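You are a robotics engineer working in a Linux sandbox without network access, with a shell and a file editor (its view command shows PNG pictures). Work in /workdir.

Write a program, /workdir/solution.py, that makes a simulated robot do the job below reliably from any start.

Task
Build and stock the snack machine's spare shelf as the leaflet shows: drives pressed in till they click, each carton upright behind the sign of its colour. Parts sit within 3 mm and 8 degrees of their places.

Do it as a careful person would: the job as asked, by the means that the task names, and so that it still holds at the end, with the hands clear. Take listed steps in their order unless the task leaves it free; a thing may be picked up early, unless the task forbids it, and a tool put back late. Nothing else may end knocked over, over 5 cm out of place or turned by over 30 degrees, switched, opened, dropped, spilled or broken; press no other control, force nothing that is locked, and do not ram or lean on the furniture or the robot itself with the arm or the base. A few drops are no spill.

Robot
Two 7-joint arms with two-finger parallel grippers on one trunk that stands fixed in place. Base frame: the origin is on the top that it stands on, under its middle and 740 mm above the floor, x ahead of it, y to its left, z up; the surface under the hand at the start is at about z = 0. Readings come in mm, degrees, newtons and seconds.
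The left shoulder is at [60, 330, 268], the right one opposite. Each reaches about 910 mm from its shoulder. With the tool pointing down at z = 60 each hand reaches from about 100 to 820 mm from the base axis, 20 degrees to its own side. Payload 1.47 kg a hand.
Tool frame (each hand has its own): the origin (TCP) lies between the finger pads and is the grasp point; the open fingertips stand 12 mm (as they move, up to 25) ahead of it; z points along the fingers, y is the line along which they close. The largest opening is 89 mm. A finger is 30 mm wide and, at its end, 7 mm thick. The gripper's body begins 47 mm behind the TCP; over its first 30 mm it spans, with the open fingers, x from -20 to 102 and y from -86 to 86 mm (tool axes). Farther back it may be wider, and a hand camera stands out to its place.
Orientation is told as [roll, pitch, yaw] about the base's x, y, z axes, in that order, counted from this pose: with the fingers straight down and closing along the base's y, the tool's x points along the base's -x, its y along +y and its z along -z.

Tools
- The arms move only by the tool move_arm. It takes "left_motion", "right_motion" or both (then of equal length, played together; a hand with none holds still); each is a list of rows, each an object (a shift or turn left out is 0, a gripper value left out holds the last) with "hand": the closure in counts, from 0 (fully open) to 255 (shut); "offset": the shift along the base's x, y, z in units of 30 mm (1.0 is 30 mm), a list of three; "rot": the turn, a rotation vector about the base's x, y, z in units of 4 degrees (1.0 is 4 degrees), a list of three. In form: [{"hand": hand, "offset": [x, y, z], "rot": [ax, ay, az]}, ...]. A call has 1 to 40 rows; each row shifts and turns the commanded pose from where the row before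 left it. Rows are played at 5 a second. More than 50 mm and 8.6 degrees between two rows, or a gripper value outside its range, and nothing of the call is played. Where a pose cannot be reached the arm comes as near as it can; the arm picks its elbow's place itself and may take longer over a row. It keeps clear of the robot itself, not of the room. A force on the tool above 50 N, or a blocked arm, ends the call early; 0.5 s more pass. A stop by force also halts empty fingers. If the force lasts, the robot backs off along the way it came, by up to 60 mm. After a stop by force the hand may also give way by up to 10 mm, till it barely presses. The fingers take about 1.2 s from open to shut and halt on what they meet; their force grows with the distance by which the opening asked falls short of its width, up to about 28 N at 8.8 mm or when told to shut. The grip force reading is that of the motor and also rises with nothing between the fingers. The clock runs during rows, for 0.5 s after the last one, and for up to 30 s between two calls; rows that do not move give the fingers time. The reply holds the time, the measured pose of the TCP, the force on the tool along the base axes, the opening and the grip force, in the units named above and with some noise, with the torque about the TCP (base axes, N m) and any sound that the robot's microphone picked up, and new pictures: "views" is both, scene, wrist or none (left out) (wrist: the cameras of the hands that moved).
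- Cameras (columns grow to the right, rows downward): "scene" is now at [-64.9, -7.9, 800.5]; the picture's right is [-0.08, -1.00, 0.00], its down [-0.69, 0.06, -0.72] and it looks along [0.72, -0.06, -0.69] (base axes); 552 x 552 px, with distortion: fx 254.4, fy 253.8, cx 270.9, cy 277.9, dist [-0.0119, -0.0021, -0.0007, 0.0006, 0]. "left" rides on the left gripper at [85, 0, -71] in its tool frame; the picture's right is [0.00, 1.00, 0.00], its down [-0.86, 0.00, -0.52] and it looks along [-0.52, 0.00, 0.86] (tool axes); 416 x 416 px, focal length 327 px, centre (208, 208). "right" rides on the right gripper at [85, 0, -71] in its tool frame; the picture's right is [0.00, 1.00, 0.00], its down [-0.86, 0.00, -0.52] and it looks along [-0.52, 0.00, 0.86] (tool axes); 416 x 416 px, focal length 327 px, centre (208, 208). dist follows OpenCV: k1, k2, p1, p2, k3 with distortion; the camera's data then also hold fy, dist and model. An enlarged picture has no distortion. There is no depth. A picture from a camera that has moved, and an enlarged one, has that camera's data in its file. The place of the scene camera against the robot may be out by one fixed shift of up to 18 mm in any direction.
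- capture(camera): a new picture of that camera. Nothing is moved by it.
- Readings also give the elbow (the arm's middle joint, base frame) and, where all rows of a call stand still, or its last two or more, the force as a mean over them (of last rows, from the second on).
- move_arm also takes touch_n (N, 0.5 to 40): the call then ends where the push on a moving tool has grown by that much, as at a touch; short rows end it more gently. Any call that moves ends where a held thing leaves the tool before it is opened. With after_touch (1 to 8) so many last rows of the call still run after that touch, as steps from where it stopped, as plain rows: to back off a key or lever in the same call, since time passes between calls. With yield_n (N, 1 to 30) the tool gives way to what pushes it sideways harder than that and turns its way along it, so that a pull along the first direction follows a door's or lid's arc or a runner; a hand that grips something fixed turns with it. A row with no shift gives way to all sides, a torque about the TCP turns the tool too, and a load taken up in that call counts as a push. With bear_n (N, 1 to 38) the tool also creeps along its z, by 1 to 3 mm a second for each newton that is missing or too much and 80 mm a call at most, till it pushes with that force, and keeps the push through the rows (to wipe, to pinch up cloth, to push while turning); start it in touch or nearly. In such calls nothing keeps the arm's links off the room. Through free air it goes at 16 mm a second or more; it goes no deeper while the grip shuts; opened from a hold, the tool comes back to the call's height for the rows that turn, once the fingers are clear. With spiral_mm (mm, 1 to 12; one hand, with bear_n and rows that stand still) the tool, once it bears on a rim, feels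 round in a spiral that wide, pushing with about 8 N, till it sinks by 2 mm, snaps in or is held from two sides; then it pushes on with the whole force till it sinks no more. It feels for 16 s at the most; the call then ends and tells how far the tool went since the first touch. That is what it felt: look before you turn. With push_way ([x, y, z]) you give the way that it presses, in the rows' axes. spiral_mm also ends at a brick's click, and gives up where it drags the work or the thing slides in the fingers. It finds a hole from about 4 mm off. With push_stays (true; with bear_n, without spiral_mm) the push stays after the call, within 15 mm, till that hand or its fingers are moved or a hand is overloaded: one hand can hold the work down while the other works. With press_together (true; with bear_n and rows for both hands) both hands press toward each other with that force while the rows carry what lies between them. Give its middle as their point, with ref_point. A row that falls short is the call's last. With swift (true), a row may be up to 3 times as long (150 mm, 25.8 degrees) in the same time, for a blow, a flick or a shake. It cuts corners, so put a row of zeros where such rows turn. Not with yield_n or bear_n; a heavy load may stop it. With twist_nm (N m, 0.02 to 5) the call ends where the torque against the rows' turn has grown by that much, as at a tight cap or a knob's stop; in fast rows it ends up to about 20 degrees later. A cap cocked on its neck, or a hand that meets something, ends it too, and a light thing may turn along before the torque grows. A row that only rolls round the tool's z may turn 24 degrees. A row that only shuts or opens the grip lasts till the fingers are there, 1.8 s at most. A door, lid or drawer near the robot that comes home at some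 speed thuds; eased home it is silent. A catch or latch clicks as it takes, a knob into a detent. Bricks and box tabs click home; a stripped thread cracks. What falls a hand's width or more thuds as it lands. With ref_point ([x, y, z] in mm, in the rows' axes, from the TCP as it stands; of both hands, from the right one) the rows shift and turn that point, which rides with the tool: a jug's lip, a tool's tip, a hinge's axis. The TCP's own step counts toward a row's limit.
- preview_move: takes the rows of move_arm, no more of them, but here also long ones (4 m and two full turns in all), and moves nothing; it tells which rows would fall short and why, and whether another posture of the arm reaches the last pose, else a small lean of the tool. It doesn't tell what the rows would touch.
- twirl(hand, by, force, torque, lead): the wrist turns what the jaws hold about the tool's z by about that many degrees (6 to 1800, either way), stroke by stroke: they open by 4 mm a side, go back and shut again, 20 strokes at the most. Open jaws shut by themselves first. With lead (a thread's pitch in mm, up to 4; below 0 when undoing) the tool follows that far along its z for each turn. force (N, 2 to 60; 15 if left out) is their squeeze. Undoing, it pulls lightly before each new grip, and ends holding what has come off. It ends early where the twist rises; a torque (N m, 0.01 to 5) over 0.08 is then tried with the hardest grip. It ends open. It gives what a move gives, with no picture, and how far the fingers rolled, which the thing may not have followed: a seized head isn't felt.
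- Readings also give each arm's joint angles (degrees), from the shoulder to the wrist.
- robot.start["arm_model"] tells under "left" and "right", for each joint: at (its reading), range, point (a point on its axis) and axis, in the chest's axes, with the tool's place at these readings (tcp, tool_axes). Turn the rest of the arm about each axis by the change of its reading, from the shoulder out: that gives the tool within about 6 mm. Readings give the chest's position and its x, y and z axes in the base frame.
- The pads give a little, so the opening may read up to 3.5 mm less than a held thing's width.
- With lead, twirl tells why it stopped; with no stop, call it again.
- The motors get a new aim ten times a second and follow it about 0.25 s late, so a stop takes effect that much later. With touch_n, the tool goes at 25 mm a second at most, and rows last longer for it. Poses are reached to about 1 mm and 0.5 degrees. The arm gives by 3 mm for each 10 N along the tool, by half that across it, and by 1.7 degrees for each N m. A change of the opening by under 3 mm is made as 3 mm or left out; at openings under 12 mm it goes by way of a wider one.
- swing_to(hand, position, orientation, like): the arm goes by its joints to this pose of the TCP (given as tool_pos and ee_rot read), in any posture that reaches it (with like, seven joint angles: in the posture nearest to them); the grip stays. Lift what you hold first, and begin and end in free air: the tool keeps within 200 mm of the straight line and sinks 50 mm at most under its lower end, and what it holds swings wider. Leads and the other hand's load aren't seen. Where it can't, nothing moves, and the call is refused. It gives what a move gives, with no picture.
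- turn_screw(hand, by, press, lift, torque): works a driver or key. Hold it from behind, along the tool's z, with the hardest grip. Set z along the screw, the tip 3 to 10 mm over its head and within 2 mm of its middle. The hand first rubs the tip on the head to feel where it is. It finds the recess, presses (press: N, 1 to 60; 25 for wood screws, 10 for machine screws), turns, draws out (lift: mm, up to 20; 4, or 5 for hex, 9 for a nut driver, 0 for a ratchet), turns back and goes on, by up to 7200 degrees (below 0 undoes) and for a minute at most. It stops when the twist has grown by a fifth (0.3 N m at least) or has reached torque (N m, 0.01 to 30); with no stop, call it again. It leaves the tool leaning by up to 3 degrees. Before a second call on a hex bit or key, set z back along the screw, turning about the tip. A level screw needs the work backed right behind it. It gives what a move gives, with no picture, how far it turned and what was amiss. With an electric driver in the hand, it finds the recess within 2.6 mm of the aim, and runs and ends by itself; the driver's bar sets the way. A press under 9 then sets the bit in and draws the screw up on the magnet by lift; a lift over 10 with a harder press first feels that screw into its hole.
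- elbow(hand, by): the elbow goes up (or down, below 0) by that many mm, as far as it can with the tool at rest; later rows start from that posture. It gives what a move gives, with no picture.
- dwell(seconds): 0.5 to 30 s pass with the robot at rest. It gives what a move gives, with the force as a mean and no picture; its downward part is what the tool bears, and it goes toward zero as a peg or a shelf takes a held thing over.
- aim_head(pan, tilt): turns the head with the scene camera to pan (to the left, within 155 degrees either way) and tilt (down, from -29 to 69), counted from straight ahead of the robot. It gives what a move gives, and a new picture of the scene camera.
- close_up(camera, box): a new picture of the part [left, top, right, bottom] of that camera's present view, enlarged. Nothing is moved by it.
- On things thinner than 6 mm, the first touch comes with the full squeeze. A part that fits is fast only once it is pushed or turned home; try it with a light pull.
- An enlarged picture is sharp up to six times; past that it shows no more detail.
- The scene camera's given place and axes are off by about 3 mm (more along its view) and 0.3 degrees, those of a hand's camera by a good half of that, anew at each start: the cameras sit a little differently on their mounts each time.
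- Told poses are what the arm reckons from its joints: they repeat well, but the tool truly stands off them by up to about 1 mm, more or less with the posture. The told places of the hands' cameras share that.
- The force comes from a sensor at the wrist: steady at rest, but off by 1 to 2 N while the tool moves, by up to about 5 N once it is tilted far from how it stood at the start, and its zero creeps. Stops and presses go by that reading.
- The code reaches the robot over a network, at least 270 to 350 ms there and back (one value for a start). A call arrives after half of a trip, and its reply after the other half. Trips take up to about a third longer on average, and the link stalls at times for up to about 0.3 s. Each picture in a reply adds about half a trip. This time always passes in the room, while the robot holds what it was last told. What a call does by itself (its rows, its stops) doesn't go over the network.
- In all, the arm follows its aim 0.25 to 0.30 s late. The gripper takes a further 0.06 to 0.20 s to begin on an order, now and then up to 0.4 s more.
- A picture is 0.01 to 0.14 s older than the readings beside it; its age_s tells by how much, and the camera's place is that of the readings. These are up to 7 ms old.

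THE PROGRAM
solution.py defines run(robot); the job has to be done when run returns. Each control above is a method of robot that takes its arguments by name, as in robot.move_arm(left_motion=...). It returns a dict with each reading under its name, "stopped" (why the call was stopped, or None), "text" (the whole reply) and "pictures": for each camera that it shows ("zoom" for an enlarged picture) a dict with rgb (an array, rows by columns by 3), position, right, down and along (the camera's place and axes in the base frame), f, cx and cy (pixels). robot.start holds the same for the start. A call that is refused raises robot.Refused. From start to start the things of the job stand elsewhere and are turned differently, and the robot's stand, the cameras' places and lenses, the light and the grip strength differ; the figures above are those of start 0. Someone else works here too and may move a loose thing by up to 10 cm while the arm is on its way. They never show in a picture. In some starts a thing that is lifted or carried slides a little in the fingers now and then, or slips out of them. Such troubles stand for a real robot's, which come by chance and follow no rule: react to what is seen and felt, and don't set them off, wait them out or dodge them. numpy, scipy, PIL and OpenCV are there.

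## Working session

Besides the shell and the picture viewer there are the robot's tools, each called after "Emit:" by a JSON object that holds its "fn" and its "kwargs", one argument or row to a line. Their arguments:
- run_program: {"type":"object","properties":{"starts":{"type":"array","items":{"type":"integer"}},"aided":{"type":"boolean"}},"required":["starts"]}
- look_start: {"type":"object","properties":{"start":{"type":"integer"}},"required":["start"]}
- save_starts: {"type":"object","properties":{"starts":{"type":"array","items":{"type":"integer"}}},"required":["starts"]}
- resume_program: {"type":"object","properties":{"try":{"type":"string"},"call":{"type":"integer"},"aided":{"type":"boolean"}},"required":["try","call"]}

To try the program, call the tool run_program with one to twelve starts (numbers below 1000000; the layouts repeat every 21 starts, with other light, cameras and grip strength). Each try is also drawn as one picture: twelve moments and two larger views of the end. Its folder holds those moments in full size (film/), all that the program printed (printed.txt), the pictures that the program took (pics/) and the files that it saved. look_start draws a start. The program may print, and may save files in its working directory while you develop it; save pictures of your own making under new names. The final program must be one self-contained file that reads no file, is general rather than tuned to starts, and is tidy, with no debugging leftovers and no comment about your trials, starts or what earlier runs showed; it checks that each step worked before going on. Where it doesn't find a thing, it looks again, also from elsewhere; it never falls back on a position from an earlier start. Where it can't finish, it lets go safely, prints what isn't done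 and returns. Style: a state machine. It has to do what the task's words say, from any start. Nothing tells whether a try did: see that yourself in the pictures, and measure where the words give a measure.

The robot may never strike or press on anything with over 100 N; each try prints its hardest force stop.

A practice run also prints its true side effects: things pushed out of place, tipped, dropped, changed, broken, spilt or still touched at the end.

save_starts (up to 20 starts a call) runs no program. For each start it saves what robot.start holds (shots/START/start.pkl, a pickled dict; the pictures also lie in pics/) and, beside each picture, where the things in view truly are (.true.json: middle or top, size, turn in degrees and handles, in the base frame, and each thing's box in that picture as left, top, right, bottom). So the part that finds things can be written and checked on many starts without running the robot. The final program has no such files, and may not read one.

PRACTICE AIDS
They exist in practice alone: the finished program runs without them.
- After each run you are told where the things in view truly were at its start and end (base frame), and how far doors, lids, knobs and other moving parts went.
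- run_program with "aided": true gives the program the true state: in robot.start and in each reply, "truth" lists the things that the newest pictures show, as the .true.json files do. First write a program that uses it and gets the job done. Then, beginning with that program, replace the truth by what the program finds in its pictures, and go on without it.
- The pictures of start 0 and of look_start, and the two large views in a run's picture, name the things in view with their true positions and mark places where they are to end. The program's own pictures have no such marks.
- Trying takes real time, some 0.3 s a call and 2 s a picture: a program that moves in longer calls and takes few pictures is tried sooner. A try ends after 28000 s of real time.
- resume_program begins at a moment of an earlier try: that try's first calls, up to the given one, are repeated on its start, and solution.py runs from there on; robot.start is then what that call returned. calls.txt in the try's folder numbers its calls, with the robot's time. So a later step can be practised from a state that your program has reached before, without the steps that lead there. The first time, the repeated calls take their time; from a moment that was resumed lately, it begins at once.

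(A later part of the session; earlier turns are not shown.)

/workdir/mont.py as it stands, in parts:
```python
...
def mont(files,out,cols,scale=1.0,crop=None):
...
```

```bash
cd /workdir && ls -la . src runs v | head -120 && cat src/a_geom.py
```

```text
.:
total 128
drwxr-xr-x  8 agent agent  4096 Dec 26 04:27 .
drwxr-xr-x 22 root  root   4096 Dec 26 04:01 ..
-rw-r--r--  1 agent agent  2101 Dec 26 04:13 base.py
-rw-r--r--  1 agent agent   774 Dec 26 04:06 dump.py
-rw-r--r--  1 agent agent  1856 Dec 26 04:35 e1.py
-rw-r--r--  1 agent agent   641 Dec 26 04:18 lib.py
-rw-r--r--  1 agent agent  1980 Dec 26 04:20 m1.py
-rw-r--r--  1 agent agent   301 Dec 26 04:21 m2.py
-rw-r--r--  1 agent agent  2226 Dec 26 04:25 m3.py
-rw-r--r--  1 agent agent  2811 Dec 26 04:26 m4.py
-rw-r--r--  1 agent agent  2424 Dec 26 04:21 metro.py
-rwxr-xr-x  1 agent agent    42 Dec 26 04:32 mk.sh
-rw-r--r--  1 agent agent   732 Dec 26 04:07 mont.py
-rw-r--r--  1 agent agent   176 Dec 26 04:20 mount0.npy
-rw-r--r--  1 agent agent   176 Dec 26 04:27 mount0r.npy
drwxr-xr-x  2 agent agent  4096 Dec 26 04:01 pics
-rw-r--r--  1 agent agent   797 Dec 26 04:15 rect.py
drwxr-xr-x 12 agent agent  4096 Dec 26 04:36 runs
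drwxr-xr-x 22 agent agent  4096 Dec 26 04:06 shots
-rw-r--r--  1 agent agent 33105 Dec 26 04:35 solution.py
drwxr-xr-x  2 agent agent  4096 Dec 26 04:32 src
drwxr-xr-x  3 agent agent  4096 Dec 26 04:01 start0
-rw-r--r--  1 agent agent   824 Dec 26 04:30 t1.py
drwxr-xr-x  2 agent agent  4096 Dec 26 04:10 v

runs:
total 48
drwxr-xr-x 12 agent agent 4096 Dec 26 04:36 .
drwxr-xr-x  8 agent agent 4096 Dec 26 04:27 ..
drwxr-xr-x  3 agent agent 4096 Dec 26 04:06 002_start1
drwxr-xr-x  4 agent agent 4096 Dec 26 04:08 003_start0
drwxr-xr-x  4 agent agent 4096 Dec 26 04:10 004_start0
drwxr-xr-x  4 agent agent 4096 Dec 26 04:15 005_start0
drwxr-xr-x  4 agent agent 4096 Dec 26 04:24 006_start0
drwxr-xr-x  4 agent agent 4096 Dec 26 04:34 007_start0
drwxr-xr-x  4 agent agent 4096 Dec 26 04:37 008_start12
drwxr-xr-x  4 agent agent 4096 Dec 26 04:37 008_start14
drwxr-xr-x  4 agent agent 4096 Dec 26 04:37 008_start15
drwxr-xr-x  4 agent agent 4096 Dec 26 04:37 008_start2

src:
total 40
drwxr-xr-x 2 agent agent 4096 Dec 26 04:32 .
drwxr-xr-x 8 agent agent 4096 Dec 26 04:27 ..
-rw-r--r-- 1 agent agent 7963 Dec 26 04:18 a_geom.py
-rw-r--r-- 1 agent agent 8010 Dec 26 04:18 b_view.py
-rw-r--r-- 1 agent agent 7922 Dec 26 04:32 c_things.py
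-rw-r--r-- 1 agent agent 7354 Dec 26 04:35 d_arm.py

v:
total 9828
drwxr-xr-x 2 agent agent    4096 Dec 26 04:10 .
drwxr-xr-x 8 agent agent    4096 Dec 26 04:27 ..
-rw-r--r-- 1 agent agent 1695119 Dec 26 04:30 a.png
-rw-r--r-- 1 agent agent 1926797 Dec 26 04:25 b.png
-rw-r--r-- 1 agent agent 3061415 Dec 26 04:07 l.png
-rw-r--r-- 1 agent agent 3363459 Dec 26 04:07 s.png
import itertools
import math

import cv2
import numpy as np
from scipy.spatial import ConvexHull
from scipy.spatial.transform import Rotation

# ---------------------------------------------------------------- poses (4 x 4, mm)

X, Y, Z = np.eye(3)
DOWN = np.diag([-1.0, 1.0, -1.0])


def turn(axis, degrees):
    """Rotation matrix about a unit axis."""
    return cv2.Rodrigues(np.asarray(axis, float) * math.radians(degrees))[0]


def frame(place=(0, 0, 0), axes=None):
    pose = np.eye(4)
    pose[:3, 3] = place
    if axes is not None:
        pose[:3, :3] = axes
    return pose


def flat(x, y, z, yaw):
    return frame((x, y, z), turn(Z, yaw))


def inverse(pose):
    return frame(-pose[:3, :3].T @ pose[:3, 3], pose[:3, :3].T)


def apply(pose, points):
    return np.asarray(points, float) @ pose[:3, :3].T + pose[:3, 3]


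def shifted(pose, by):
    return frame(pose[:3, 3] + by, pose[:3, :3])


def nudged(pose, step):
    """The pose after a small step (shift, rotation vector in radians) along its own axes."""
    return pose @ frame(step[:3], cv2.Rodrigues(np.asarray(step[3:6], float))[0])


def rotvec(axes):
    return Rotation.from_matrix(axes).as_rotvec()


def angle_of(axes):
    return math.degrees(math.acos(min(1.0, max(-1.0, (np.trace(axes[:3, :3]) - 1) / 2))))


def angle_between(a, b):
    return math.degrees(math.acos(min(1.0, max(-1.0, float(np.dot(a, b))))))


def yaw_of(pose):
    return math.degrees(math.atan2(pose[1, 0], pose[0, 0]))


def wrap(degrees):
    return (degrees + 180) % 360 - 180


def unit(vector):
    return vector / max(np.linalg.norm(vector), 1e-9)


def aligning(a, b):
    """Smallest rotation that takes the unit vector a to b."""
    axis = np.cross(a, b)
    if np.linalg.norm(axis) < 1e-9:
        return np.eye(3) if np.dot(a, b) > 0 else turn(unit(np.cross(a, X if abs(a[0]) < 0.9 else Y)), 180)
    return turn(unit(axis), angle_between(a, b))


def tool_axes(yaw, pitch=0.0, roll=0.0):
    return Rotation.from_euler("xyz", [roll, pitch, yaw], degrees=True).as_matrix() @ DOWN


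# ---------------------------------------------------------------- solids

def box(x, y, z, bevel=0.0):
    """Corners of a box given by three ranges, its edges bevelled if asked."""
    corners = np.array(list(itertools.product(x, y, z)), float)
    if not bevel:
        return corners
    inward = np.sign(corners.mean(0) - corners) * bevel
    return np.vstack([corners + inward * (1 - axis) for axis in np.eye(3)])


def block(centre, size, bevel=0.0):
    return box(*[(c - s / 2, c + s / 2) for c, s in zip(centre, size)], bevel=bevel)


def socket(x, y, inner, wall, floor, height, lead_in):
    """The four walls of a rectangular socket whose inner rim is chamfered."""
    profile = [(wall, floor), (wall, floor + height), (lead_in, floor + height),
               (0, floor + height - lead_in), (0, floor)]
    corners = [(1, 1), (-1, 1), (-1, -1), (1, -1), (1, 1)]
    return [np.array([(x + sx * (inner[0] / 2 + out), y + sy * (inner[1] / 2 + out), z)
                      for sx, sy in pair for out, z in profile])
            for pair in zip(corners, corners[1:])]


class Shape:
    """A solid made of convex pieces, each given as (material, corner points)."""

    def __init__(self, pieces):
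        self.materials = [material for material, _ in pieces]
        self.corners = [np.asarray(points, float) for _, points in pieces]
        self.vertices = np.vstack(self.corners)
        self.low, self.high = self.vertices.min(0), self.vertices.max(0)
        self.centre = (self.low + self.high) / 2
        self.radius = np.linalg.norm(self.vertices - self.centre, axis=1).max()
        self.planes, edges, sides, owners, first = [], [], [], [], 0
        for index, points in enumerate(self.corners):
            planes = []
            for plane in ConvexHull(points).equations:
                if not any(np.abs(plane - other).max() < 1e-5 for other in planes):
                    planes.append(plane)
            planes = np.array(planes)
            on = np.abs(points @ planes[:, :3].T + planes[:, 3]) < 1e-4
            for i, j in itertools.combinations(range(len(points)), 2):
                shared = np.flatnonzero(on[i] & on[j])
                if len(shared) == 2:
                    edges.append((first + i, first + j))
                    sides.append(planes[shared])
                    owners.append(index)
            self.planes.append(planes)
            first += len(points)
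        self.edges, self.edge_planes, self.edge_piece = np.array(edges), np.array(sides), np.array(owners)
        self.piece_low = np.array([points.min(0) for points in self.corners])
        self.piece_high = np.array([points.max(0) for points in self.corners])
        self._skin = None

    def cast(self, origin, rays):
        """Distance along each unit ray to the solid, and the piece that it meets."""
        reach, met = np.full(len(rays), np.inf), np.full(len(rays), -1)
        with np.errstate(divide="ignore", invalid="ignore"):
            slow = 1 / rays.T
            for index, planes in enumerate(self.planes):
                a = (self.piece_low[index] - origin)[:, None] * slow
                b = (self.piece_high[index] - origin)[:, None] * slow
                near = np.flatnonzero(np.minimum(a, b).max(0) <= np.maximum(a, b).min(0))
                if not len(near):
                    continue
                rate = planes[:, :3] @ rays[near].T
                at = -(planes[:, :3] @ origin + planes[:, 3])[:, None] / rate
                enter = np.where(rate < 0, at, -np.inf).max(0)
                leave = np.where(rate >= 0, at, np.inf).min(0)
                hit = (enter < leave) & (enter > 0) & (enter < reach[near])
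                reach[near[hit]], met[near[hit]] = enter[hit], index
        return reach, met

    def gap(self, points, within=30.0):
        """Least distance of points from the solid (negative inside), capped at `within`."""
        least = within
        points = points[np.all((points > self.low - within) & (points < self.high + within), axis=1)]
        if not len(points):
            return least
        low, high = points.min(0), points.max(0)
        for index in np.flatnonzero(np.all((self.piece_low - within < high) & (self.piece_high + within > low), axis=1)):
            planes = self.planes[index]
            least = min(least, (planes[:, :3] @ points.T + planes[:, 3:]).max(0).min())
        return least

    @property
    def skin(self):
        """Points along all edges, a few mm apart."""
        if self._skin is None:
            ends = self.vertices[self.edges]
            lines = [np.linspace(a, b, int(np.linalg.norm(b - a) / 5) + 2) for a, b in ends]
            points = np.vstack(lines)
            self._skin = points[np.unique(np.round(points / 1.5), axis=0, return_index=True)[1]]
        return self._skin


class Body:
    """A shape at a pose."""

    def __init__(self, shape, pose, name=""):
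        self.shape, self.pose, self.name = shape, pose, name

    @property
    def centre(self):
        return apply(self.pose, self.shape.centre)

    @property
    def vertices(self):
        return apply(self.pose, self.shape.vertices)


def cast(bodies, origin, rays):
    """First hit of each ray: distance, index of the body (-1 for none) and its material."""
    reach, met = np.full(len(rays), np.inf), np.full(len(rays), -1)
    material = np.full(len(rays), -1)
    for index, body in enumerate(bodies):
        to = body.centre - origin
        near = np.flatnonzero(to @ to - (rays @ to) ** 2 < body.shape.radius ** 2)
        if not len(near):
            continue
        t, piece = body.shape.cast(apply(inverse(body.pose), origin), rays[near] @ body.pose[:3, :3])
        hit = t < reach[near]
        reach[near[hit]], met[near[hit]] = t[hit], index
        material[near[hit]] = np.array([MATERIAL[name] for name in body.shape.materials])[piece[hit]]
    return reach, met, material
```

```bash
cd /workdir && cat src/b_view.py src/c_things.py
```

```text
# ---------------------------------------------------------------- pictures

COLOURS = {"table": (88, 125, 90), "wood": (205, 172, 120), "plate": (170, 170, 170), "rim": (45, 62, 72),
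           "black": (45, 45, 45), "gear": (205, 200, 180), "orange": (190, 98, 32), "red": (175, 42, 42),
           "green": (70, 140, 48), "blue": (42, 72, 135), "white": (215, 208, 198), "steel": (170, 165, 155),
           "paper": (175, 173, 163), "finger": (35, 34, 32), "unknown": (128, 128, 128)}
MATERIAL = {name: index for index, name in enumerate(COLOURS)}


def tones(rgb):
    """Two hue coordinates that ignore shading, and a weakly weighted brightness."""
    logs = np.log(np.asarray(rgb, np.float32) + 12)
    return np.stack([logs[..., 0] - logs[..., 1], logs[..., 2] - logs[..., 1], 0.45 * logs.mean(-1)], -1)


TONES = tones(list(COLOURS.values()))


class View:
    """A picture with its camera; `mount` corrects the told camera pose in the camera's own axes."""

    def __init__(self, picture, mount=None, extra=()):
        axes = np.column_stack([picture["right"], picture["down"], picture["along"]])
        u, _, vt = np.linalg.svd(axes)
        self.told = frame(picture["position"], u @ vt)
        self.pose = self.told if mount is None else self.told @ mount
        self.f, self.middle = picture["f"], np.array([picture["cx"], picture["cy"]]) - 0.5
        self.rgb = cv2.GaussianBlur(np.asarray(picture["rgb"], np.float32), (0, 0), 0.7)
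        self.size = np.array(self.rgb.shape[1::-1])
        self.extra = list(extra)

    @property
    def origin(self):
        return self.pose[:3, 3]

    def local(self, points):
        return (np.asarray(points, float) - self.origin) @ self.pose[:3, :3]

    def project(self, points):
        local = self.local(points)
        return self.middle + self.f * local[..., :2] / np.maximum(local[..., 2:], 1.0)

    def rays(self, pixels):
        pixels = np.asarray(pixels, float)
        local = np.concatenate([(pixels - self.middle) / self.f, np.ones(pixels.shape[:-1] + (1,))], -1)
        return local / np.linalg.norm(local, axis=-1, keepdims=True) @ self.pose[:3, :3].T

    def on_level(self, pixels, z):
        rays = self.rays(pixels)
        return self.origin + rays * ((z - self.origin[2]) / np.minimum(rays[..., 2:], -1e-3))

    def inside(self, pixels, margin=0):
        return np.all((pixels >= margin) & (pixels <= self.size - 1 - margin), axis=-1)

    def sample(self, pixels):
        pixels = np.asarray(pixels, np.float32)
        grid = pixels.reshape(len(pixels), -1, 2)
        parts = [cv2.remap(self.rgb, part[..., 0], part[..., 1], cv2.INTER_LINEAR, borderMode=cv2.BORDER_REPLICATE)
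                 for part in np.array_split(grid, len(grid) // 30000 + 1)]
        return np.concatenate(parts).reshape(pixels.shape[:-1] + (3,))


class Outline:
    """The points of a body's outline that a view should show, and where the picture has them."""

    def __init__(self, view, body, others, spacing=4.0):
        self.view, shape = view, body.shape
        eye = apply(inverse(body.pose), view.origin)
        facing = shape.edge_planes[..., :3] @ eye + shape.edge_planes[..., 3] > 0
        edges = np.flatnonzero(facing[:, 0] != facing[:, 1])
        ends = apply(body.pose, shape.vertices[shape.edges[edges]])
        ahead = view.local(ends)[..., 2].min(1) > 10
        edges, pixels = edges[ahead], view.project(ends[ahead])
        along = pixels[:, 1] - pixels[:, 0]
        length = np.maximum(np.linalg.norm(along, axis=1), 1e-6)
        counts = np.minimum((length / spacing + 0.5).astype(int), 250)
        row = np.repeat(np.arange(len(edges)), counts)
        share = (np.arange(len(row)) - np.repeat(np.cumsum(counts) - counts, counts) + 0.5) / counts[row]
        edge = edges[row]
        a, b = shape.vertices[shape.edges[edge]].transpose(1, 0, 2)
        points = a + (b - a) * share[:, None]
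        world = apply(body.pose, points)
        at = view.project(world)
        normal = (along / length[:, None])[row] @ np.array([[0, 1.0], [-1.0, 0]])
        outward = shape.edge_planes[edge][..., :3].sum(1) @ body.pose[:3, :3].T
        normal *= np.where(np.sum((view.project(world + 0.2 * outward) - at) * normal, 1) < 0, -1, 1)[:, None]
        keep = np.flatnonzero(view.inside(at, 4))
        bodies = [body] + [other for other in others if other is not body] + view.extra
        probes = np.concatenate([at[keep] + normal[keep] * out for out in (-0.3, 1.0, 2.5)])
        reach, met, material = (v.reshape(3, -1) for v in cast(bodies, view.origin, view.rays(probes)))
        depth = np.linalg.norm(world[keep] - view.origin, axis=1)
        own = np.array([MATERIAL[name] for name in shape.materials])[shape.edge_piece[edge[keep]]]
        seen = (met[0] == 0) & (material[0] == own) & (reach[0] > depth - 12)
        seen &= (material[1] != own) & (material[1] == material[2])
        seen &= np.all((met[1:] == 0) | (reach[1:] > depth - 5), axis=0)
        seen &= ~((material[1] == MATERIAL["finger"]) & (own == MATERIAL["black"]))
        keep = keep[seen]
        self.points, self.pixels, self.normals = points[keep], at[keep], normal[keep]
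        self.edge, self.share = edge[keep], share[keep]
        self.inner, self.outer = own[seen], material[1][seen]
        self.found, self.strength = self.pixels, np.zeros(len(keep))

    def search(self, span):
        """Along each normal, find the step in colour that the two materials should make."""
        if not len(self.points):
            return self
        steps = np.arange(-span - 1.5, span + 1.6, 0.5)
        rgb = self.view.sample(self.pixels[:, None] + self.normals[:, None] * steps[:, None])
        tone = tones(rgb)
        change = tone[:, 4:] - tone[:, :-4]
        expected = TONES[self.outer] - TONES[self.inner]
        size = np.linalg.norm(expected, axis=1)
        score = np.einsum("ijk,ik->ij", change, expected / np.maximum(size, 1e-6)[:, None])
        vague = [MATERIAL["steel"], MATERIAL["unknown"], -1]
        free = np.isin(self.inner, vague) | np.isin(self.outer, vague)
        score[free] = np.linalg.norm(change[free], axis=-1)
        score /= np.where(free, 0.3, np.maximum(size, 0.15))[:, None]
        offsets = steps[2:-2]
        peak = np.zeros(score.shape, bool)
        peak[:, 1:-1] = (score[:, 1:-1] >= score[:, :-2]) & (score[:, 1:-1] > score[:, 2:])
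        best = np.argmax(np.where(peak, score * (1 - 0.4 * (offsets / span) ** 2), -1), axis=1)
        rows = np.arange(len(best))
        self.strength = np.where(peak[rows, best], score[rows, best], 0)
        contrast = np.linalg.norm(rgb[:, 4:] - rgb[:, :-4], axis=-1)
        window = np.abs(offsets - offsets[best][:, None]) <= 1.6
        mass = (contrast * window) ** 4 + 1e-9 * window
        self.found = self.pixels + self.normals * ((mass @ offsets) / mass.sum(1))[:, None]
        return self

    def misses(self, pose):
        """Signed distance (px) of each outline point, at this pose of the body, from its edge."""
        return np.sum((self.view.project(apply(pose, self.points)) - self.found) * self.normals, axis=1)

    def slopes(self, pose):
        """Change of the misses with a shift of the point, in the camera's axes."""
        local = self.view.local(apply(pose, self.points))
        scale = self.view.f / local[:, 2:]
        return local, scale * np.column_stack([self.normals, -np.sum(self.normals * local[:, :2], 1) / local[:, 2]])

    def body_slopes(self, pose):
        slope = self.slopes(pose)[1] @ self.view.pose[:3, :3].T @ pose[:3, :3]
        return np.hstack([slope, np.cross(self.points, slope)])

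    def camera_slopes(self, pose):
        local, slope = self.slopes(pose)
        return -np.hstack([slope, np.cross(local, slope)])

    def weights(self, misses, scale):
        return np.clip((self.strength - 0.1) / 0.2, 0, 1) / (1 + (misses / scale) ** 2) ** 2

    def agreement(self, pose, within=1.5):
        return (self.strength > 0.15) & (np.abs(self.misses(pose)) < within)


# ---------------------------------------------------------------- the things of the job

LANE_PITCH = 85.2
LANES = (-LANE_PITCH, 0.0, LANE_PITCH)
LANE_COLOURS = ("red", "green", "blue")
TOP = 8.0  # height of the deck's floor and of both trays

# Places in the deck's frame: x runs from left to right as seen from the front, y to the back.
PLACES = {"drive": [flat(x, 64.2, TOP, 0) for x in LANES],
          "pusher": [flat(x, -2.3, TOP, 0) for x in LANES],
          "divider": [flat(k * LANE_PITCH, 13.1, TOP, 90) for k in (-1.5, -0.5, 0.5, 1.5)],
          "guard": [flat(0, -63.1, TOP, 0)],
          "sign": [flat(x, -88.2, TOP, 0) for x in LANES],
          "carton": [flat(x, -40.0, TOP, 0) for x in LANES]}
BUILD_ORDER = ("drive", "pusher", "divider", "guard", "sign", "carton")

# Slots of the rack tray, in its own frame.
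RACKS = {"divider": [flat(-70, y, TOP, 0) for y in (90, 30, -30, -90)],
         "guard": [flat(50, 0, TOP, 90)],
         "sign": [flat(110, y, TOP, 90) for y in (85, 0, -85)]}


def deck_shape():
    pieces = [("plate", box((-137.6, 137.6), (-95, 95), (4, TOP)))]
    walls = socket(0, -63.1, (251.4, 5.2), 2.5, TOP, 9, 1.5)
    for x in LANES:
        walls += socket(x, 64.2, (45.3, 31.3), 3, TOP, 8, 1.5) + socket(x, -88.2, (52.6, 5.2), 2.5, TOP, 10, 1.5)
        peg = np.vstack([block((x, 2.1, 12.8), (12, 20, 9.6)), block((x, 2.1, 19), (9.2, 17.2, 0))[::2]])
        pieces += [("black", peg), ("black", box((x - 5, x + 5), (-56, 45), (TOP, TOP + 0.2)))]
    for place in PLACES["divider"]:
        walls += socket(place[0, 3], 13.1, (4.2, 131.6), 2.5, TOP, 11, 1.5)
    return Shape(pieces + [("rim", wall) for wall in walls])


def rack_tray_shape():
    pieces = [box((-150, 150), (-135, 135), (0, TOP))]
    for kind, inner in (("divider", (134, 7)), ("guard", (254, 8)), ("sign", (54, 7))):
        for slot in RACKS[kind]:
            pieces += [apply(slot, wall) for wall in socket(0, 0, inner, 2, 0, 8, 0.1)]
    return Shape([("wood", points) for points in pieces])


def drive_shape():
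    ring = [(11.6 * math.cos(a), 11.6 * math.sin(a), z) for a in np.arange(12) * math.pi / 6 for z in (34, 39)]
    return Shape([("black", box((-22, 22), (-15, 15), (0, 34), bevel=1.1)), ("gear", ring)])


def pusher_shape():
    rib = [(x, y, z) for x in (-1.5, 1.5) for y, z in ((-15.2, 17.3), (16.5, 17.3), (-15.2, 44))]
    return Shape([("orange", box((-28, 28), (-20, -15.2), (0.2, 62.2), bevel=1.1)),
                  ("orange", box((-11.6, 11.6), (-15.2, 20), (0, 17.3))), ("orange", rib)])


def divider_shape():
    arc = [(53 + 12 * math.cos(a), 36 + 12 * math.sin(a)) for a in np.linspace(0, math.pi / 2, 4)]
    return Shape([("steel", [(side * x, y, z) for side in (-1, 1) for y in (-1.5, 1.5) for x, z in arc + [(65, 0)]])])


def slab(material, length, thickness, height):
    return Shape([(material, block((0, 0, height / 2), (length, thickness, height)))])


DECK = deck_shape()
RACK_TRAY = rack_tray_shape()
PLAIN_TRAY = Shape([("wood", box((-140.5, 140.5), (-135, 135), (0, TOP)))])

UPRIGHT, ON_FRONT, ON_BACK = np.eye(3), turn(X, 90), turn(X, -90)
ON_SIDES, UPSIDE_DOWN = [turn(Y, 90), turn(Y, -90)], turn(X, 180)


class Pinch:
    """A way to hold a part: the jaws close along `axis` on `width`, their pads over `point`."""

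    def __init__(self, axis, width, point, bite=10.0, cost=0.0):
        self.axis, self.width, self.point, self.bite, self.cost = axis, width, np.array(point, float), bite, cost


class Kind:
    """A sort of part. Its frame has the origin in the middle of its underside and -y to the front."""

    def __init__(self, name, shapes, pinches, rests, rim, reversible=True):
        self.name, self.shapes, self.pinches, self.rests, self.rim = name, shapes, pinches, rests, rim
        self.flips = [np.eye(4), flat(0, 0, 0, 180)] if reversible else [np.eye(4)]
        self.thin = name in RACKS


KINDS = {kind.name: kind for kind in (
    Kind("drive", {"black": drive_shape()},
         [Pinch(Y, 30, (0, 0, 24)), Pinch(X, 44, (0, 0, 24), cost=0.3)]
         + [Pinch(X, 44, (0, y, 23), cost=0.6) for y in (-7, 7)] + [Pinch(Y, 30, (x, 0, 23), cost=1) for x in (-11, 11)],
         [UPRIGHT, ON_FRONT, ON_SIDES[0], UPSIDE_DOWN], rim=8),
    Kind("pusher", {"orange": pusher_shape()},
         [Pinch(Y, 5, (0, -17.6, 55), bite=8)] + [Pinch(Y, 5, (x, -17.6, 52), cost=1) for x in (-19, 19)]
         + [Pinch(X, 23.2, (0, y, 11), bite=6, cost=1.5) for y in (6, 12)]
         + [Pinch(X, 56, (0, -17.6, 45), bite=bite, cost=2.5) for bite in (10, 2)],
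         [UPRIGHT, ON_FRONT, turn(X, -119.6), turn(X, 25) @ ON_SIDES[0], turn(X, 25) @ ON_SIDES[1]],
         rim=11, reversible=False),
    Kind("divider", {"steel": divider_shape()},
         [Pinch(Y, 3, (0, 0, 36), bite=12), Pinch(Y, 3, (0, 0, 39), bite=8, cost=0.5)]
         + [Pinch(Y, 3, (x, 0, 38), cost=1.5) for x in (-20, 20)],
         [UPRIGHT, ON_FRONT], rim=11),
    Kind("guard", {"white": slab("white", 250, 3.8, 34)},
         [Pinch(Y, 3.8, (0, 0, 25), bite=8), Pinch(Y, 3.8, (0, 0, 27), bite=5, cost=0.5)],
         [UPRIGHT, ON_FRONT], rim=9),
    Kind("sign", {colour: slab(colour, 50, 3, 28) for colour in LANE_COLOURS},
         [Pinch(Y, 3, (0, 0, 21), bite=7), Pinch(Y, 3, (0, 0, 23), bite=4, cost=0.5)],
         [UPRIGHT, ON_FRONT], rim=10),
    Kind("carton", {colour: slab(colour, 65.8, 29.6, 95) for colour in LANE_COLOURS},
         [Pinch(Y, 30, (0, 0, 82), bite=12), Pinch(Y, 30, (0, 0, 86), bite=8, cost=0.4)]
         + [Pinch(Y, 30, (x, 0, 84), cost=1) for x in (-16, 16)]
         + [Pinch(X, 66, (0, y, z), cost=1.5) for z in (82, 60) for y in (0, -7, 7)] + [Pinch(Y, 30, (0, 0, 55), cost=2)],
         [UPRIGHT, ON_FRONT, ON_SIDES[0]], rim=62))}


class Part(Body):
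    """A part of the kit. Its pose is None while it is not known where it is."""

    def __init__(self, kind, colour, pose=None):
        super().__init__(kind.shapes[colour], pose, f"{colour} {kind.name}" if len(kind.shapes) > 1 else kind.name)
        self.kind, self.colour = kind, colour
        self.place = None  # its place in the deck's frame, once it is fitted


# ---------------------------------------------------------------- the gripper

WIDEST = 88.8
CAMERA_PLACE, CAMERA_ALONG = np.array([85.0, 0, -71]), np.array([-0.5168, 0, 0.8561])
_GRIPPERS = {}


def tip_length(width):
    """How far the fingertips stand ahead of the TCP at this opening."""
    return math.sqrt(54 ** 2 - (width / 2 - 9.4) ** 2) - 28.8


def gripper_shape(width, whole=True):
    """The fingers at this opening, in the tool's frame; if `whole`, with body, camera and wrist."""
    key = (round(width * 2) / 2, whole)
    if key not in _GRIPPERS:
        half, tip = key[0] / 2, tip_length(key[0])
        knuckle = [np.interp(width, (0, 30, 59, 89), values) for values in ((49, 63, 74, 83), (-38, -44, -52, -66))]
        pieces = []
        for side in (-1, 1):
            joint = box((-14, 14), (half + 2, half + 18), (tip - 53, tip - 39))
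            pieces += [points * (1, side, 1) for points in (
                box((-15, 15), (half, half + 6.7), (tip - 39, tip)),
                box((-11, 11), (half + 6.7, half + 12.7), (tip - 39, tip - 9)),
                np.vstack([joint, box((-14, 14), (9, 22), (-60, -48))]),
                np.vstack([joint, box((-8, 8), (knuckle[0] - 10, knuckle[0] + 1), (knuckle[1] - 14, knuckle[1] + 2))]))]
        if whole:
            pieces += [np.vstack([box((-23, 31), (-50, 50), (-46, -47)), box((-38, 38), (-45, 45), (-150, -130))]),
                       box((-60, -30), (-17, 17), (-125, -79)),
                       box((74, 112), (-14, 14), (-102, -64)),
                       np.vstack([box((35, 40), (-8, 8), (-132, -115)), box((80, 85), (-8, 8), (-102, -86))]),
                       box((-45, 45), (-45, 45), (-250, -150))]
        _GRIPPERS[key] = Shape([("finger", points) for points in pieces])
    return _GRIPPERS[key]
```

```bash
cd /workdir && cat src/d_arm.py e1.py lib.py mont.py mk.sh
```

```text
# ---------------------------------------------------------------- the arms

class Chain:
    """Kinematics of one arm, from the model that the robot tells."""

    def __init__(self, model, chest):
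        self.at, self.range = np.array(model["at"]), np.array(model["range"])
        self.points = apply(chest, model["point"])
        self.axes = np.array([unit(chest[:3, :3] @ axis) for axis in np.array(model["axis"])])
        self.tool = chest @ frame(model["tcp"], Rotation.from_matrix(np.array(model["tool_axes"]).T).as_matrix())
        self.shoulder, self.sense = self.points[0], np.sign(self.axes[0, 2])

    def forward(self, angles):
        axes, place = np.eye(3), np.zeros(3)
        points, lines = np.empty((7, 3)), np.empty((7, 3))
        for joint in range(7):
            points[joint], lines[joint] = axes @ self.points[joint] + place, axes @ self.axes[joint]
            axes = axes @ turn(self.axes[joint], angles[joint] - self.at[joint])
            place = points[joint] - axes @ self.points[joint]
        return frame(place, axes) @ self.tool, points, lines

    def bearing(self, pose):
        """Direction from the shoulder to the wrist, in degrees."""
        wrist = apply(pose, (0, 0, -230)) - self.shoulder
        return math.degrees(math.atan2(wrist[1], wrist[0]))

    def solve(self, pose, swivel=0.0):
        """Joint angles for a tool pose with the elbow up, or None. The last joint's range is not checked."""
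        angles = np.array([self.sense * self.bearing(pose) - swivel, 20, swivel, 95, 0, 75, 0.0])
        tool = self.forward(angles)[0]
        angles[6] = -self.sense * wrap(heading(pose) - heading(tool))
        free = [0, 1, 3, 4, 5, 6]
        for _ in range(25):
            tool, points, lines = self.forward(angles)
            error = np.concatenate([pose[:3, 3] - tool[:3, 3], 200 * cv2.Rodrigues(pose[:3, :3] @ tool[:3, :3].T)[0][:, 0]])
            if np.linalg.norm(error) < 0.5:
                angles[6] = wrap(angles[6])
                inside = (angles > self.range[:, 0] + 4) & (angles < self.range[:, 1] - 4)
                return angles if inside[:6].all() and angles[3] > 30 else None
            slopes = np.hstack([np.cross(lines, tool[:3, 3] - points), 200 * lines]).T[:, free]
            step = np.degrees(np.linalg.solve(slopes.T @ slopes + 60 * np.eye(6), slopes.T @ error))
            angles[free] += step * min(1.0, 25 / np.abs(step).max())
            angles[3] = max(angles[3], 26)
        return None

    def links(self, angles):
        """Points along the upper arm, the forearm and the wrist."""
        tool, points, _ = self.forward(angles)
        joints = [points[1], points[3], points[4], apply(tool, (0, 0, -230))]
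        return np.vstack([np.linspace(a, b, 9)[1:] for a, b in zip(joints, joints[1:])])


def lean_of(pose):
    """The rotation that takes a tool pointing straight down to this one's direction."""
    return aligning(-Z, pose[:3, 2])


def heading(pose):
    """The tool's yaw once its lean is taken out."""
    return yaw_of(lean_of(pose).T @ pose[:3, :3] @ DOWN)


def straight(start, end, step=45.0, spin=None):
    """Poses on the straight way from start to end; `spin` is the turn about the vertical, if not the short one."""
    spin = wrap(heading(end) - heading(start)) if spin is None else spin
    leans = rotvec(lean_of(start)), rotvec(lean_of(end))

    def poses(count):
        return [frame(start[:3, 3] * (1 - s) + end[:3, 3] * s,
                      cv2.Rodrigues(leans[0] * (1 - s) + leans[1] * s)[0] @ tool_axes(heading(start) + spin * s))
                for s in np.linspace(0, 1, count + 1)]

    trial = poses(8)
    turning = 8 * max(angle_of(a[:3, :3].T @ b[:3, :3]) for a, b in zip(trial, trial[1:]))
    return poses(max(1, math.ceil(max(np.linalg.norm(end[:3, 3] - start[:3, 3]) / step, turning / 8.3))))[1:]


def looking_at(point, distance, yaw, pitch):
    """The tool pose whose camera has the point in its middle."""
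    axes = tool_axes(yaw, pitch)
    return frame(np.asarray(point, float) - axes @ (CAMERA_PLACE + CAMERA_ALONG * distance), axes)


def counts_for(width):
    return 255 if width <= 0 else int(round(np.clip((WIDEST - width) / 0.35, 0, 255)))


class Arm:
    """One arm with its gripper and camera."""

    def __init__(self, cell, side):
        self.cell, self.side = cell, side
        start = cell.robot.start
        self.chain = Chain(start["arm_model"][side], frame(start["chest position"], np.array(start["chest axes"]).T))
        self.sign = 1 if side == "left" else -1
        self.aim = self.pose  # the commanded pose, which the arm settles around
        self.mount = np.eye(4)
        self.held, self.hold = None, None  # the part in the fingers and its pose in the tool's frame

    def read(self, name):
        return np.array(self.cell.readings[f"{self.side}_{name}"], float)

    @property
    def pose(self):
        roll, pitch, yaw = self.read("ee_rot")
        return frame(self.read("tool_pos"), tool_axes(yaw, pitch, roll))

    @property
    def width(self):
        return float(self.read("gripper_width"))

    def spin_to(self, pose):
        """The turn about the vertical to this pose that keeps the last joint within its range."""
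        short = wrap(heading(pose) - heading(self.aim))
        angles = self.chain.solve(pose)
        last = angles[6] if angles is not None else self.sign * (heading(pose) - self.chain.bearing(pose)) % 360 - 180
        wanted = self.sign * (last - self.read("joint angles")[6]) + self.chain.bearing(pose) - self.chain.bearing(self.aim)
        return short + 360 * round((wanted - short) / 360)

    def rows(self, poses):
        return [{"offset": ((b[:3, 3] - a[:3, 3]) / 30).tolist(),
                 "rot": (np.degrees(rotvec(b[:3, :3] @ a[:3, :3].T)) / 4).tolist()}
                for a, b in zip([self.aim] + poses, poses)]

    def arrived(self, aim, trust=0.2):
        """Keep the estimate of the commanded pose in step with the measured one."""
        pose = self.pose
        off = np.concatenate([pose[:3, 3] - aim[:3, 3], rotvec(pose[:3, :3] @ aim[:3, :3].T)])
        self.aim = frame(aim[:3, 3] + trust * off[:3], cv2.Rodrigues(trust * off[3:])[0] @ aim[:3, :3])

    def follow(self, poses, opening=None, **options):
        """Move through the poses, one row each. Ends at the first stop and gives the last reply."""
        views = options.pop("views", None)
        for first in range(0, len(poses), 40):
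            part = poses[first:first + 40]
            rows = self.rows(part)
            if opening is not None:
                rows[0]["hand"] = counts_for(opening)
            if views and first + 40 >= len(poses):
                options["views"] = views
            reply = self.cell.call("move_arm", **{f"{self.side}_motion": rows}, **options)
            if reply["stopped"] or np.linalg.norm(self.pose[:3, 3] - part[-1][:3, 3]) > 5:
                self.aim = self.pose
            else:
                self.arrived(part[-1])
            if reply["stopped"]:
                break
        return reply

    def move(self, pose, step=45.0, **options):
        return self.follow(straight(self.aim, pose, step), **options)

    def set_opening(self, width, **options):
        return self.cell.call("move_arm", **{f"{self.side}_motion": [{"hand": counts_for(width)}]}, **options)

import pickle, time
class Cell:
    def __init__(s,robot): s.robot=robot; s.readings=robot.start
    def call(s,name,**k):
        o=getattr(s.robot,name)(**k)
        if 'left_tool_pos' in o: s.readings=o
        if o.get('stopped'): print('STOPPED',o['stopped'])
        return o
def run(robot):
    c=Cell(robot); L,R=Arm(c,'left'),Arm(c,'right'); D={}; truth={}
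    def keep(n,o,cam):
        p=o['pictures'][cam]; D[n]=p
        for a in (L,R): p[a.side]=(a.pose,a.width)
        for t in o.get('truth',[]): truth[(t['name'],tuple(t['centre']))]=t
    def go(a,T,n=None):
        o=a.follow(straight(a.aim,T,spin=a.spin_to(T)),views='wrist' if n else None)
        e=np.linalg.norm(a.pose[:3,3]-T[:3,3])
        if e>3: print('short',n,e,a.read('joint angles'))
        if n: keep(n,o,a.side)
    th={t['name']:t for t in robot.start['truth']}
    deck=np.array(th['snack shelf deck']['centre']); gy=th['front guard']['centre'][1]
    park={a:frame((420,a.sign*430,370),tool_axes(a.sign*60)) for a in (L,R)}
    for a in (L,R): go(a,park[a])
    keep('scene',c.call('aim_head',pan=0,tilt=57),'scene')
    for n,b in (('s0',[85,165,285,365]),('s1',[255,165,455,365]),('s2',[150,210,400,460])):
        keep(n,c.call('close_up',camera='scene',box=b),'zoom')
    P=(520,gy+610,20)
    go(L,looking_at((520,gy+660,20),440,90,15),'LA')
    go(L,looking_at((450,gy+610,20),440,180,12),'LB')
    go(L,looking_at((230,deck[1]*0.8+50,100),400,180,-15),'leaf')
    go(L,looking_at(deck,290,170,0),'L0')
    go(L,looking_at(deck,290,90,22),'L1')
    go(L,looking_at(deck,290,10,0),'L2')
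    go(L,park[L])
    go(R,looking_at((490,gy-30,20),350,-90,10),'RA')
    go(R,looking_at(deck,290,-150,5),'R0')
    go(R,looking_at(deck,290,-70,22),'R1')
    go(R,looking_at(deck,290,10,0),'R2')
    D['truth']=list(truth.values())
    pickle.dump(D,open('data.pkl','wb'))
import glob,os
exec('\n'.join(open(f).read() for f in sorted(glob.glob(os.path.dirname(os.path.abspath(__file__))+'/src/*.py'))))
import pickle,json
from mont import mont
def draw(view,outlines,scale=2,gamma=1):
    im=cv2.resize(np.clip(255*(view.rgb/255)**gamma,0,255).astype(np.uint8)[:,:,::-1],None,fx=scale,fy=scale,interpolation=cv2.INTER_CUBIC)
    for o in outlines:
        ok=(o.strength>0.15)&(np.linalg.norm(o.found-o.pixels,axis=1)<1.5)
        for p,k in zip(o.pixels,ok):
            q=((p+0.5)*scale-0.5)*16
            cv2.circle(im,(int(q[0]),int(q[1])),16,(0,255,255) if k else (255,0,255),-1,cv2.LINE_AA,4)
    return im
import sys,cv2,numpy as np
def mont(files,out,cols,scale=1.0,crop=None):
    ims=[]
    for f in files:
        im=cv2.imread(f) if isinstance(f,str) else f
        if crop: im=im[crop[1]:crop[3],crop[0]:crop[2]]
        if scale!=1: im=cv2.resize(im,None,fx=scale,fy=scale,interpolation=cv2.INTER_CUBIC if scale>1 else cv2.INTER_AREA)
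        ims.append(im)
    h=max(i.shape[0] for i in ims);w=max(i.shape[1] for i in ims)
    rows=(len(ims)+cols-1)//cols
    M=np.zeros((rows*h,cols*w,3),np.uint8)
    for k,i in enumerate(ims):
        M[(k//cols)*h:(k//cols)*h+i.shape[0],(k%cols)*w:(k%cols)*w+i.shape[1]]=i
    cv2.imwrite(out,M)
if __name__=='__main__':
    mont(sys.argv[4:],sys.argv[1],int(sys.argv[2]),float(sys.argv[3]))
#!/bin/bash
cat src/*.py $1 > solution.py
```

```bash
cd /workdir && cat > t2.py <<'E'
from lib import *
import sys
ims=[]
for s in sys.argv[2:]:
    D=pickle.load(open(glob.glob(f'runs/*_start{s}/data.pkl')[-1],'rb'))
    for k in sys.argv[1].split(','):
        ims.append(cv2.resize(np.array(D[k]['rgb'])[:,:,::-1],(416,416),interpolation=cv2.INTER_AREA))
mont(ims,'v/a.png',4)
E
python t2.py scene,LA,LB,leaf 2 12 15 14
```

```text
(no output)
```

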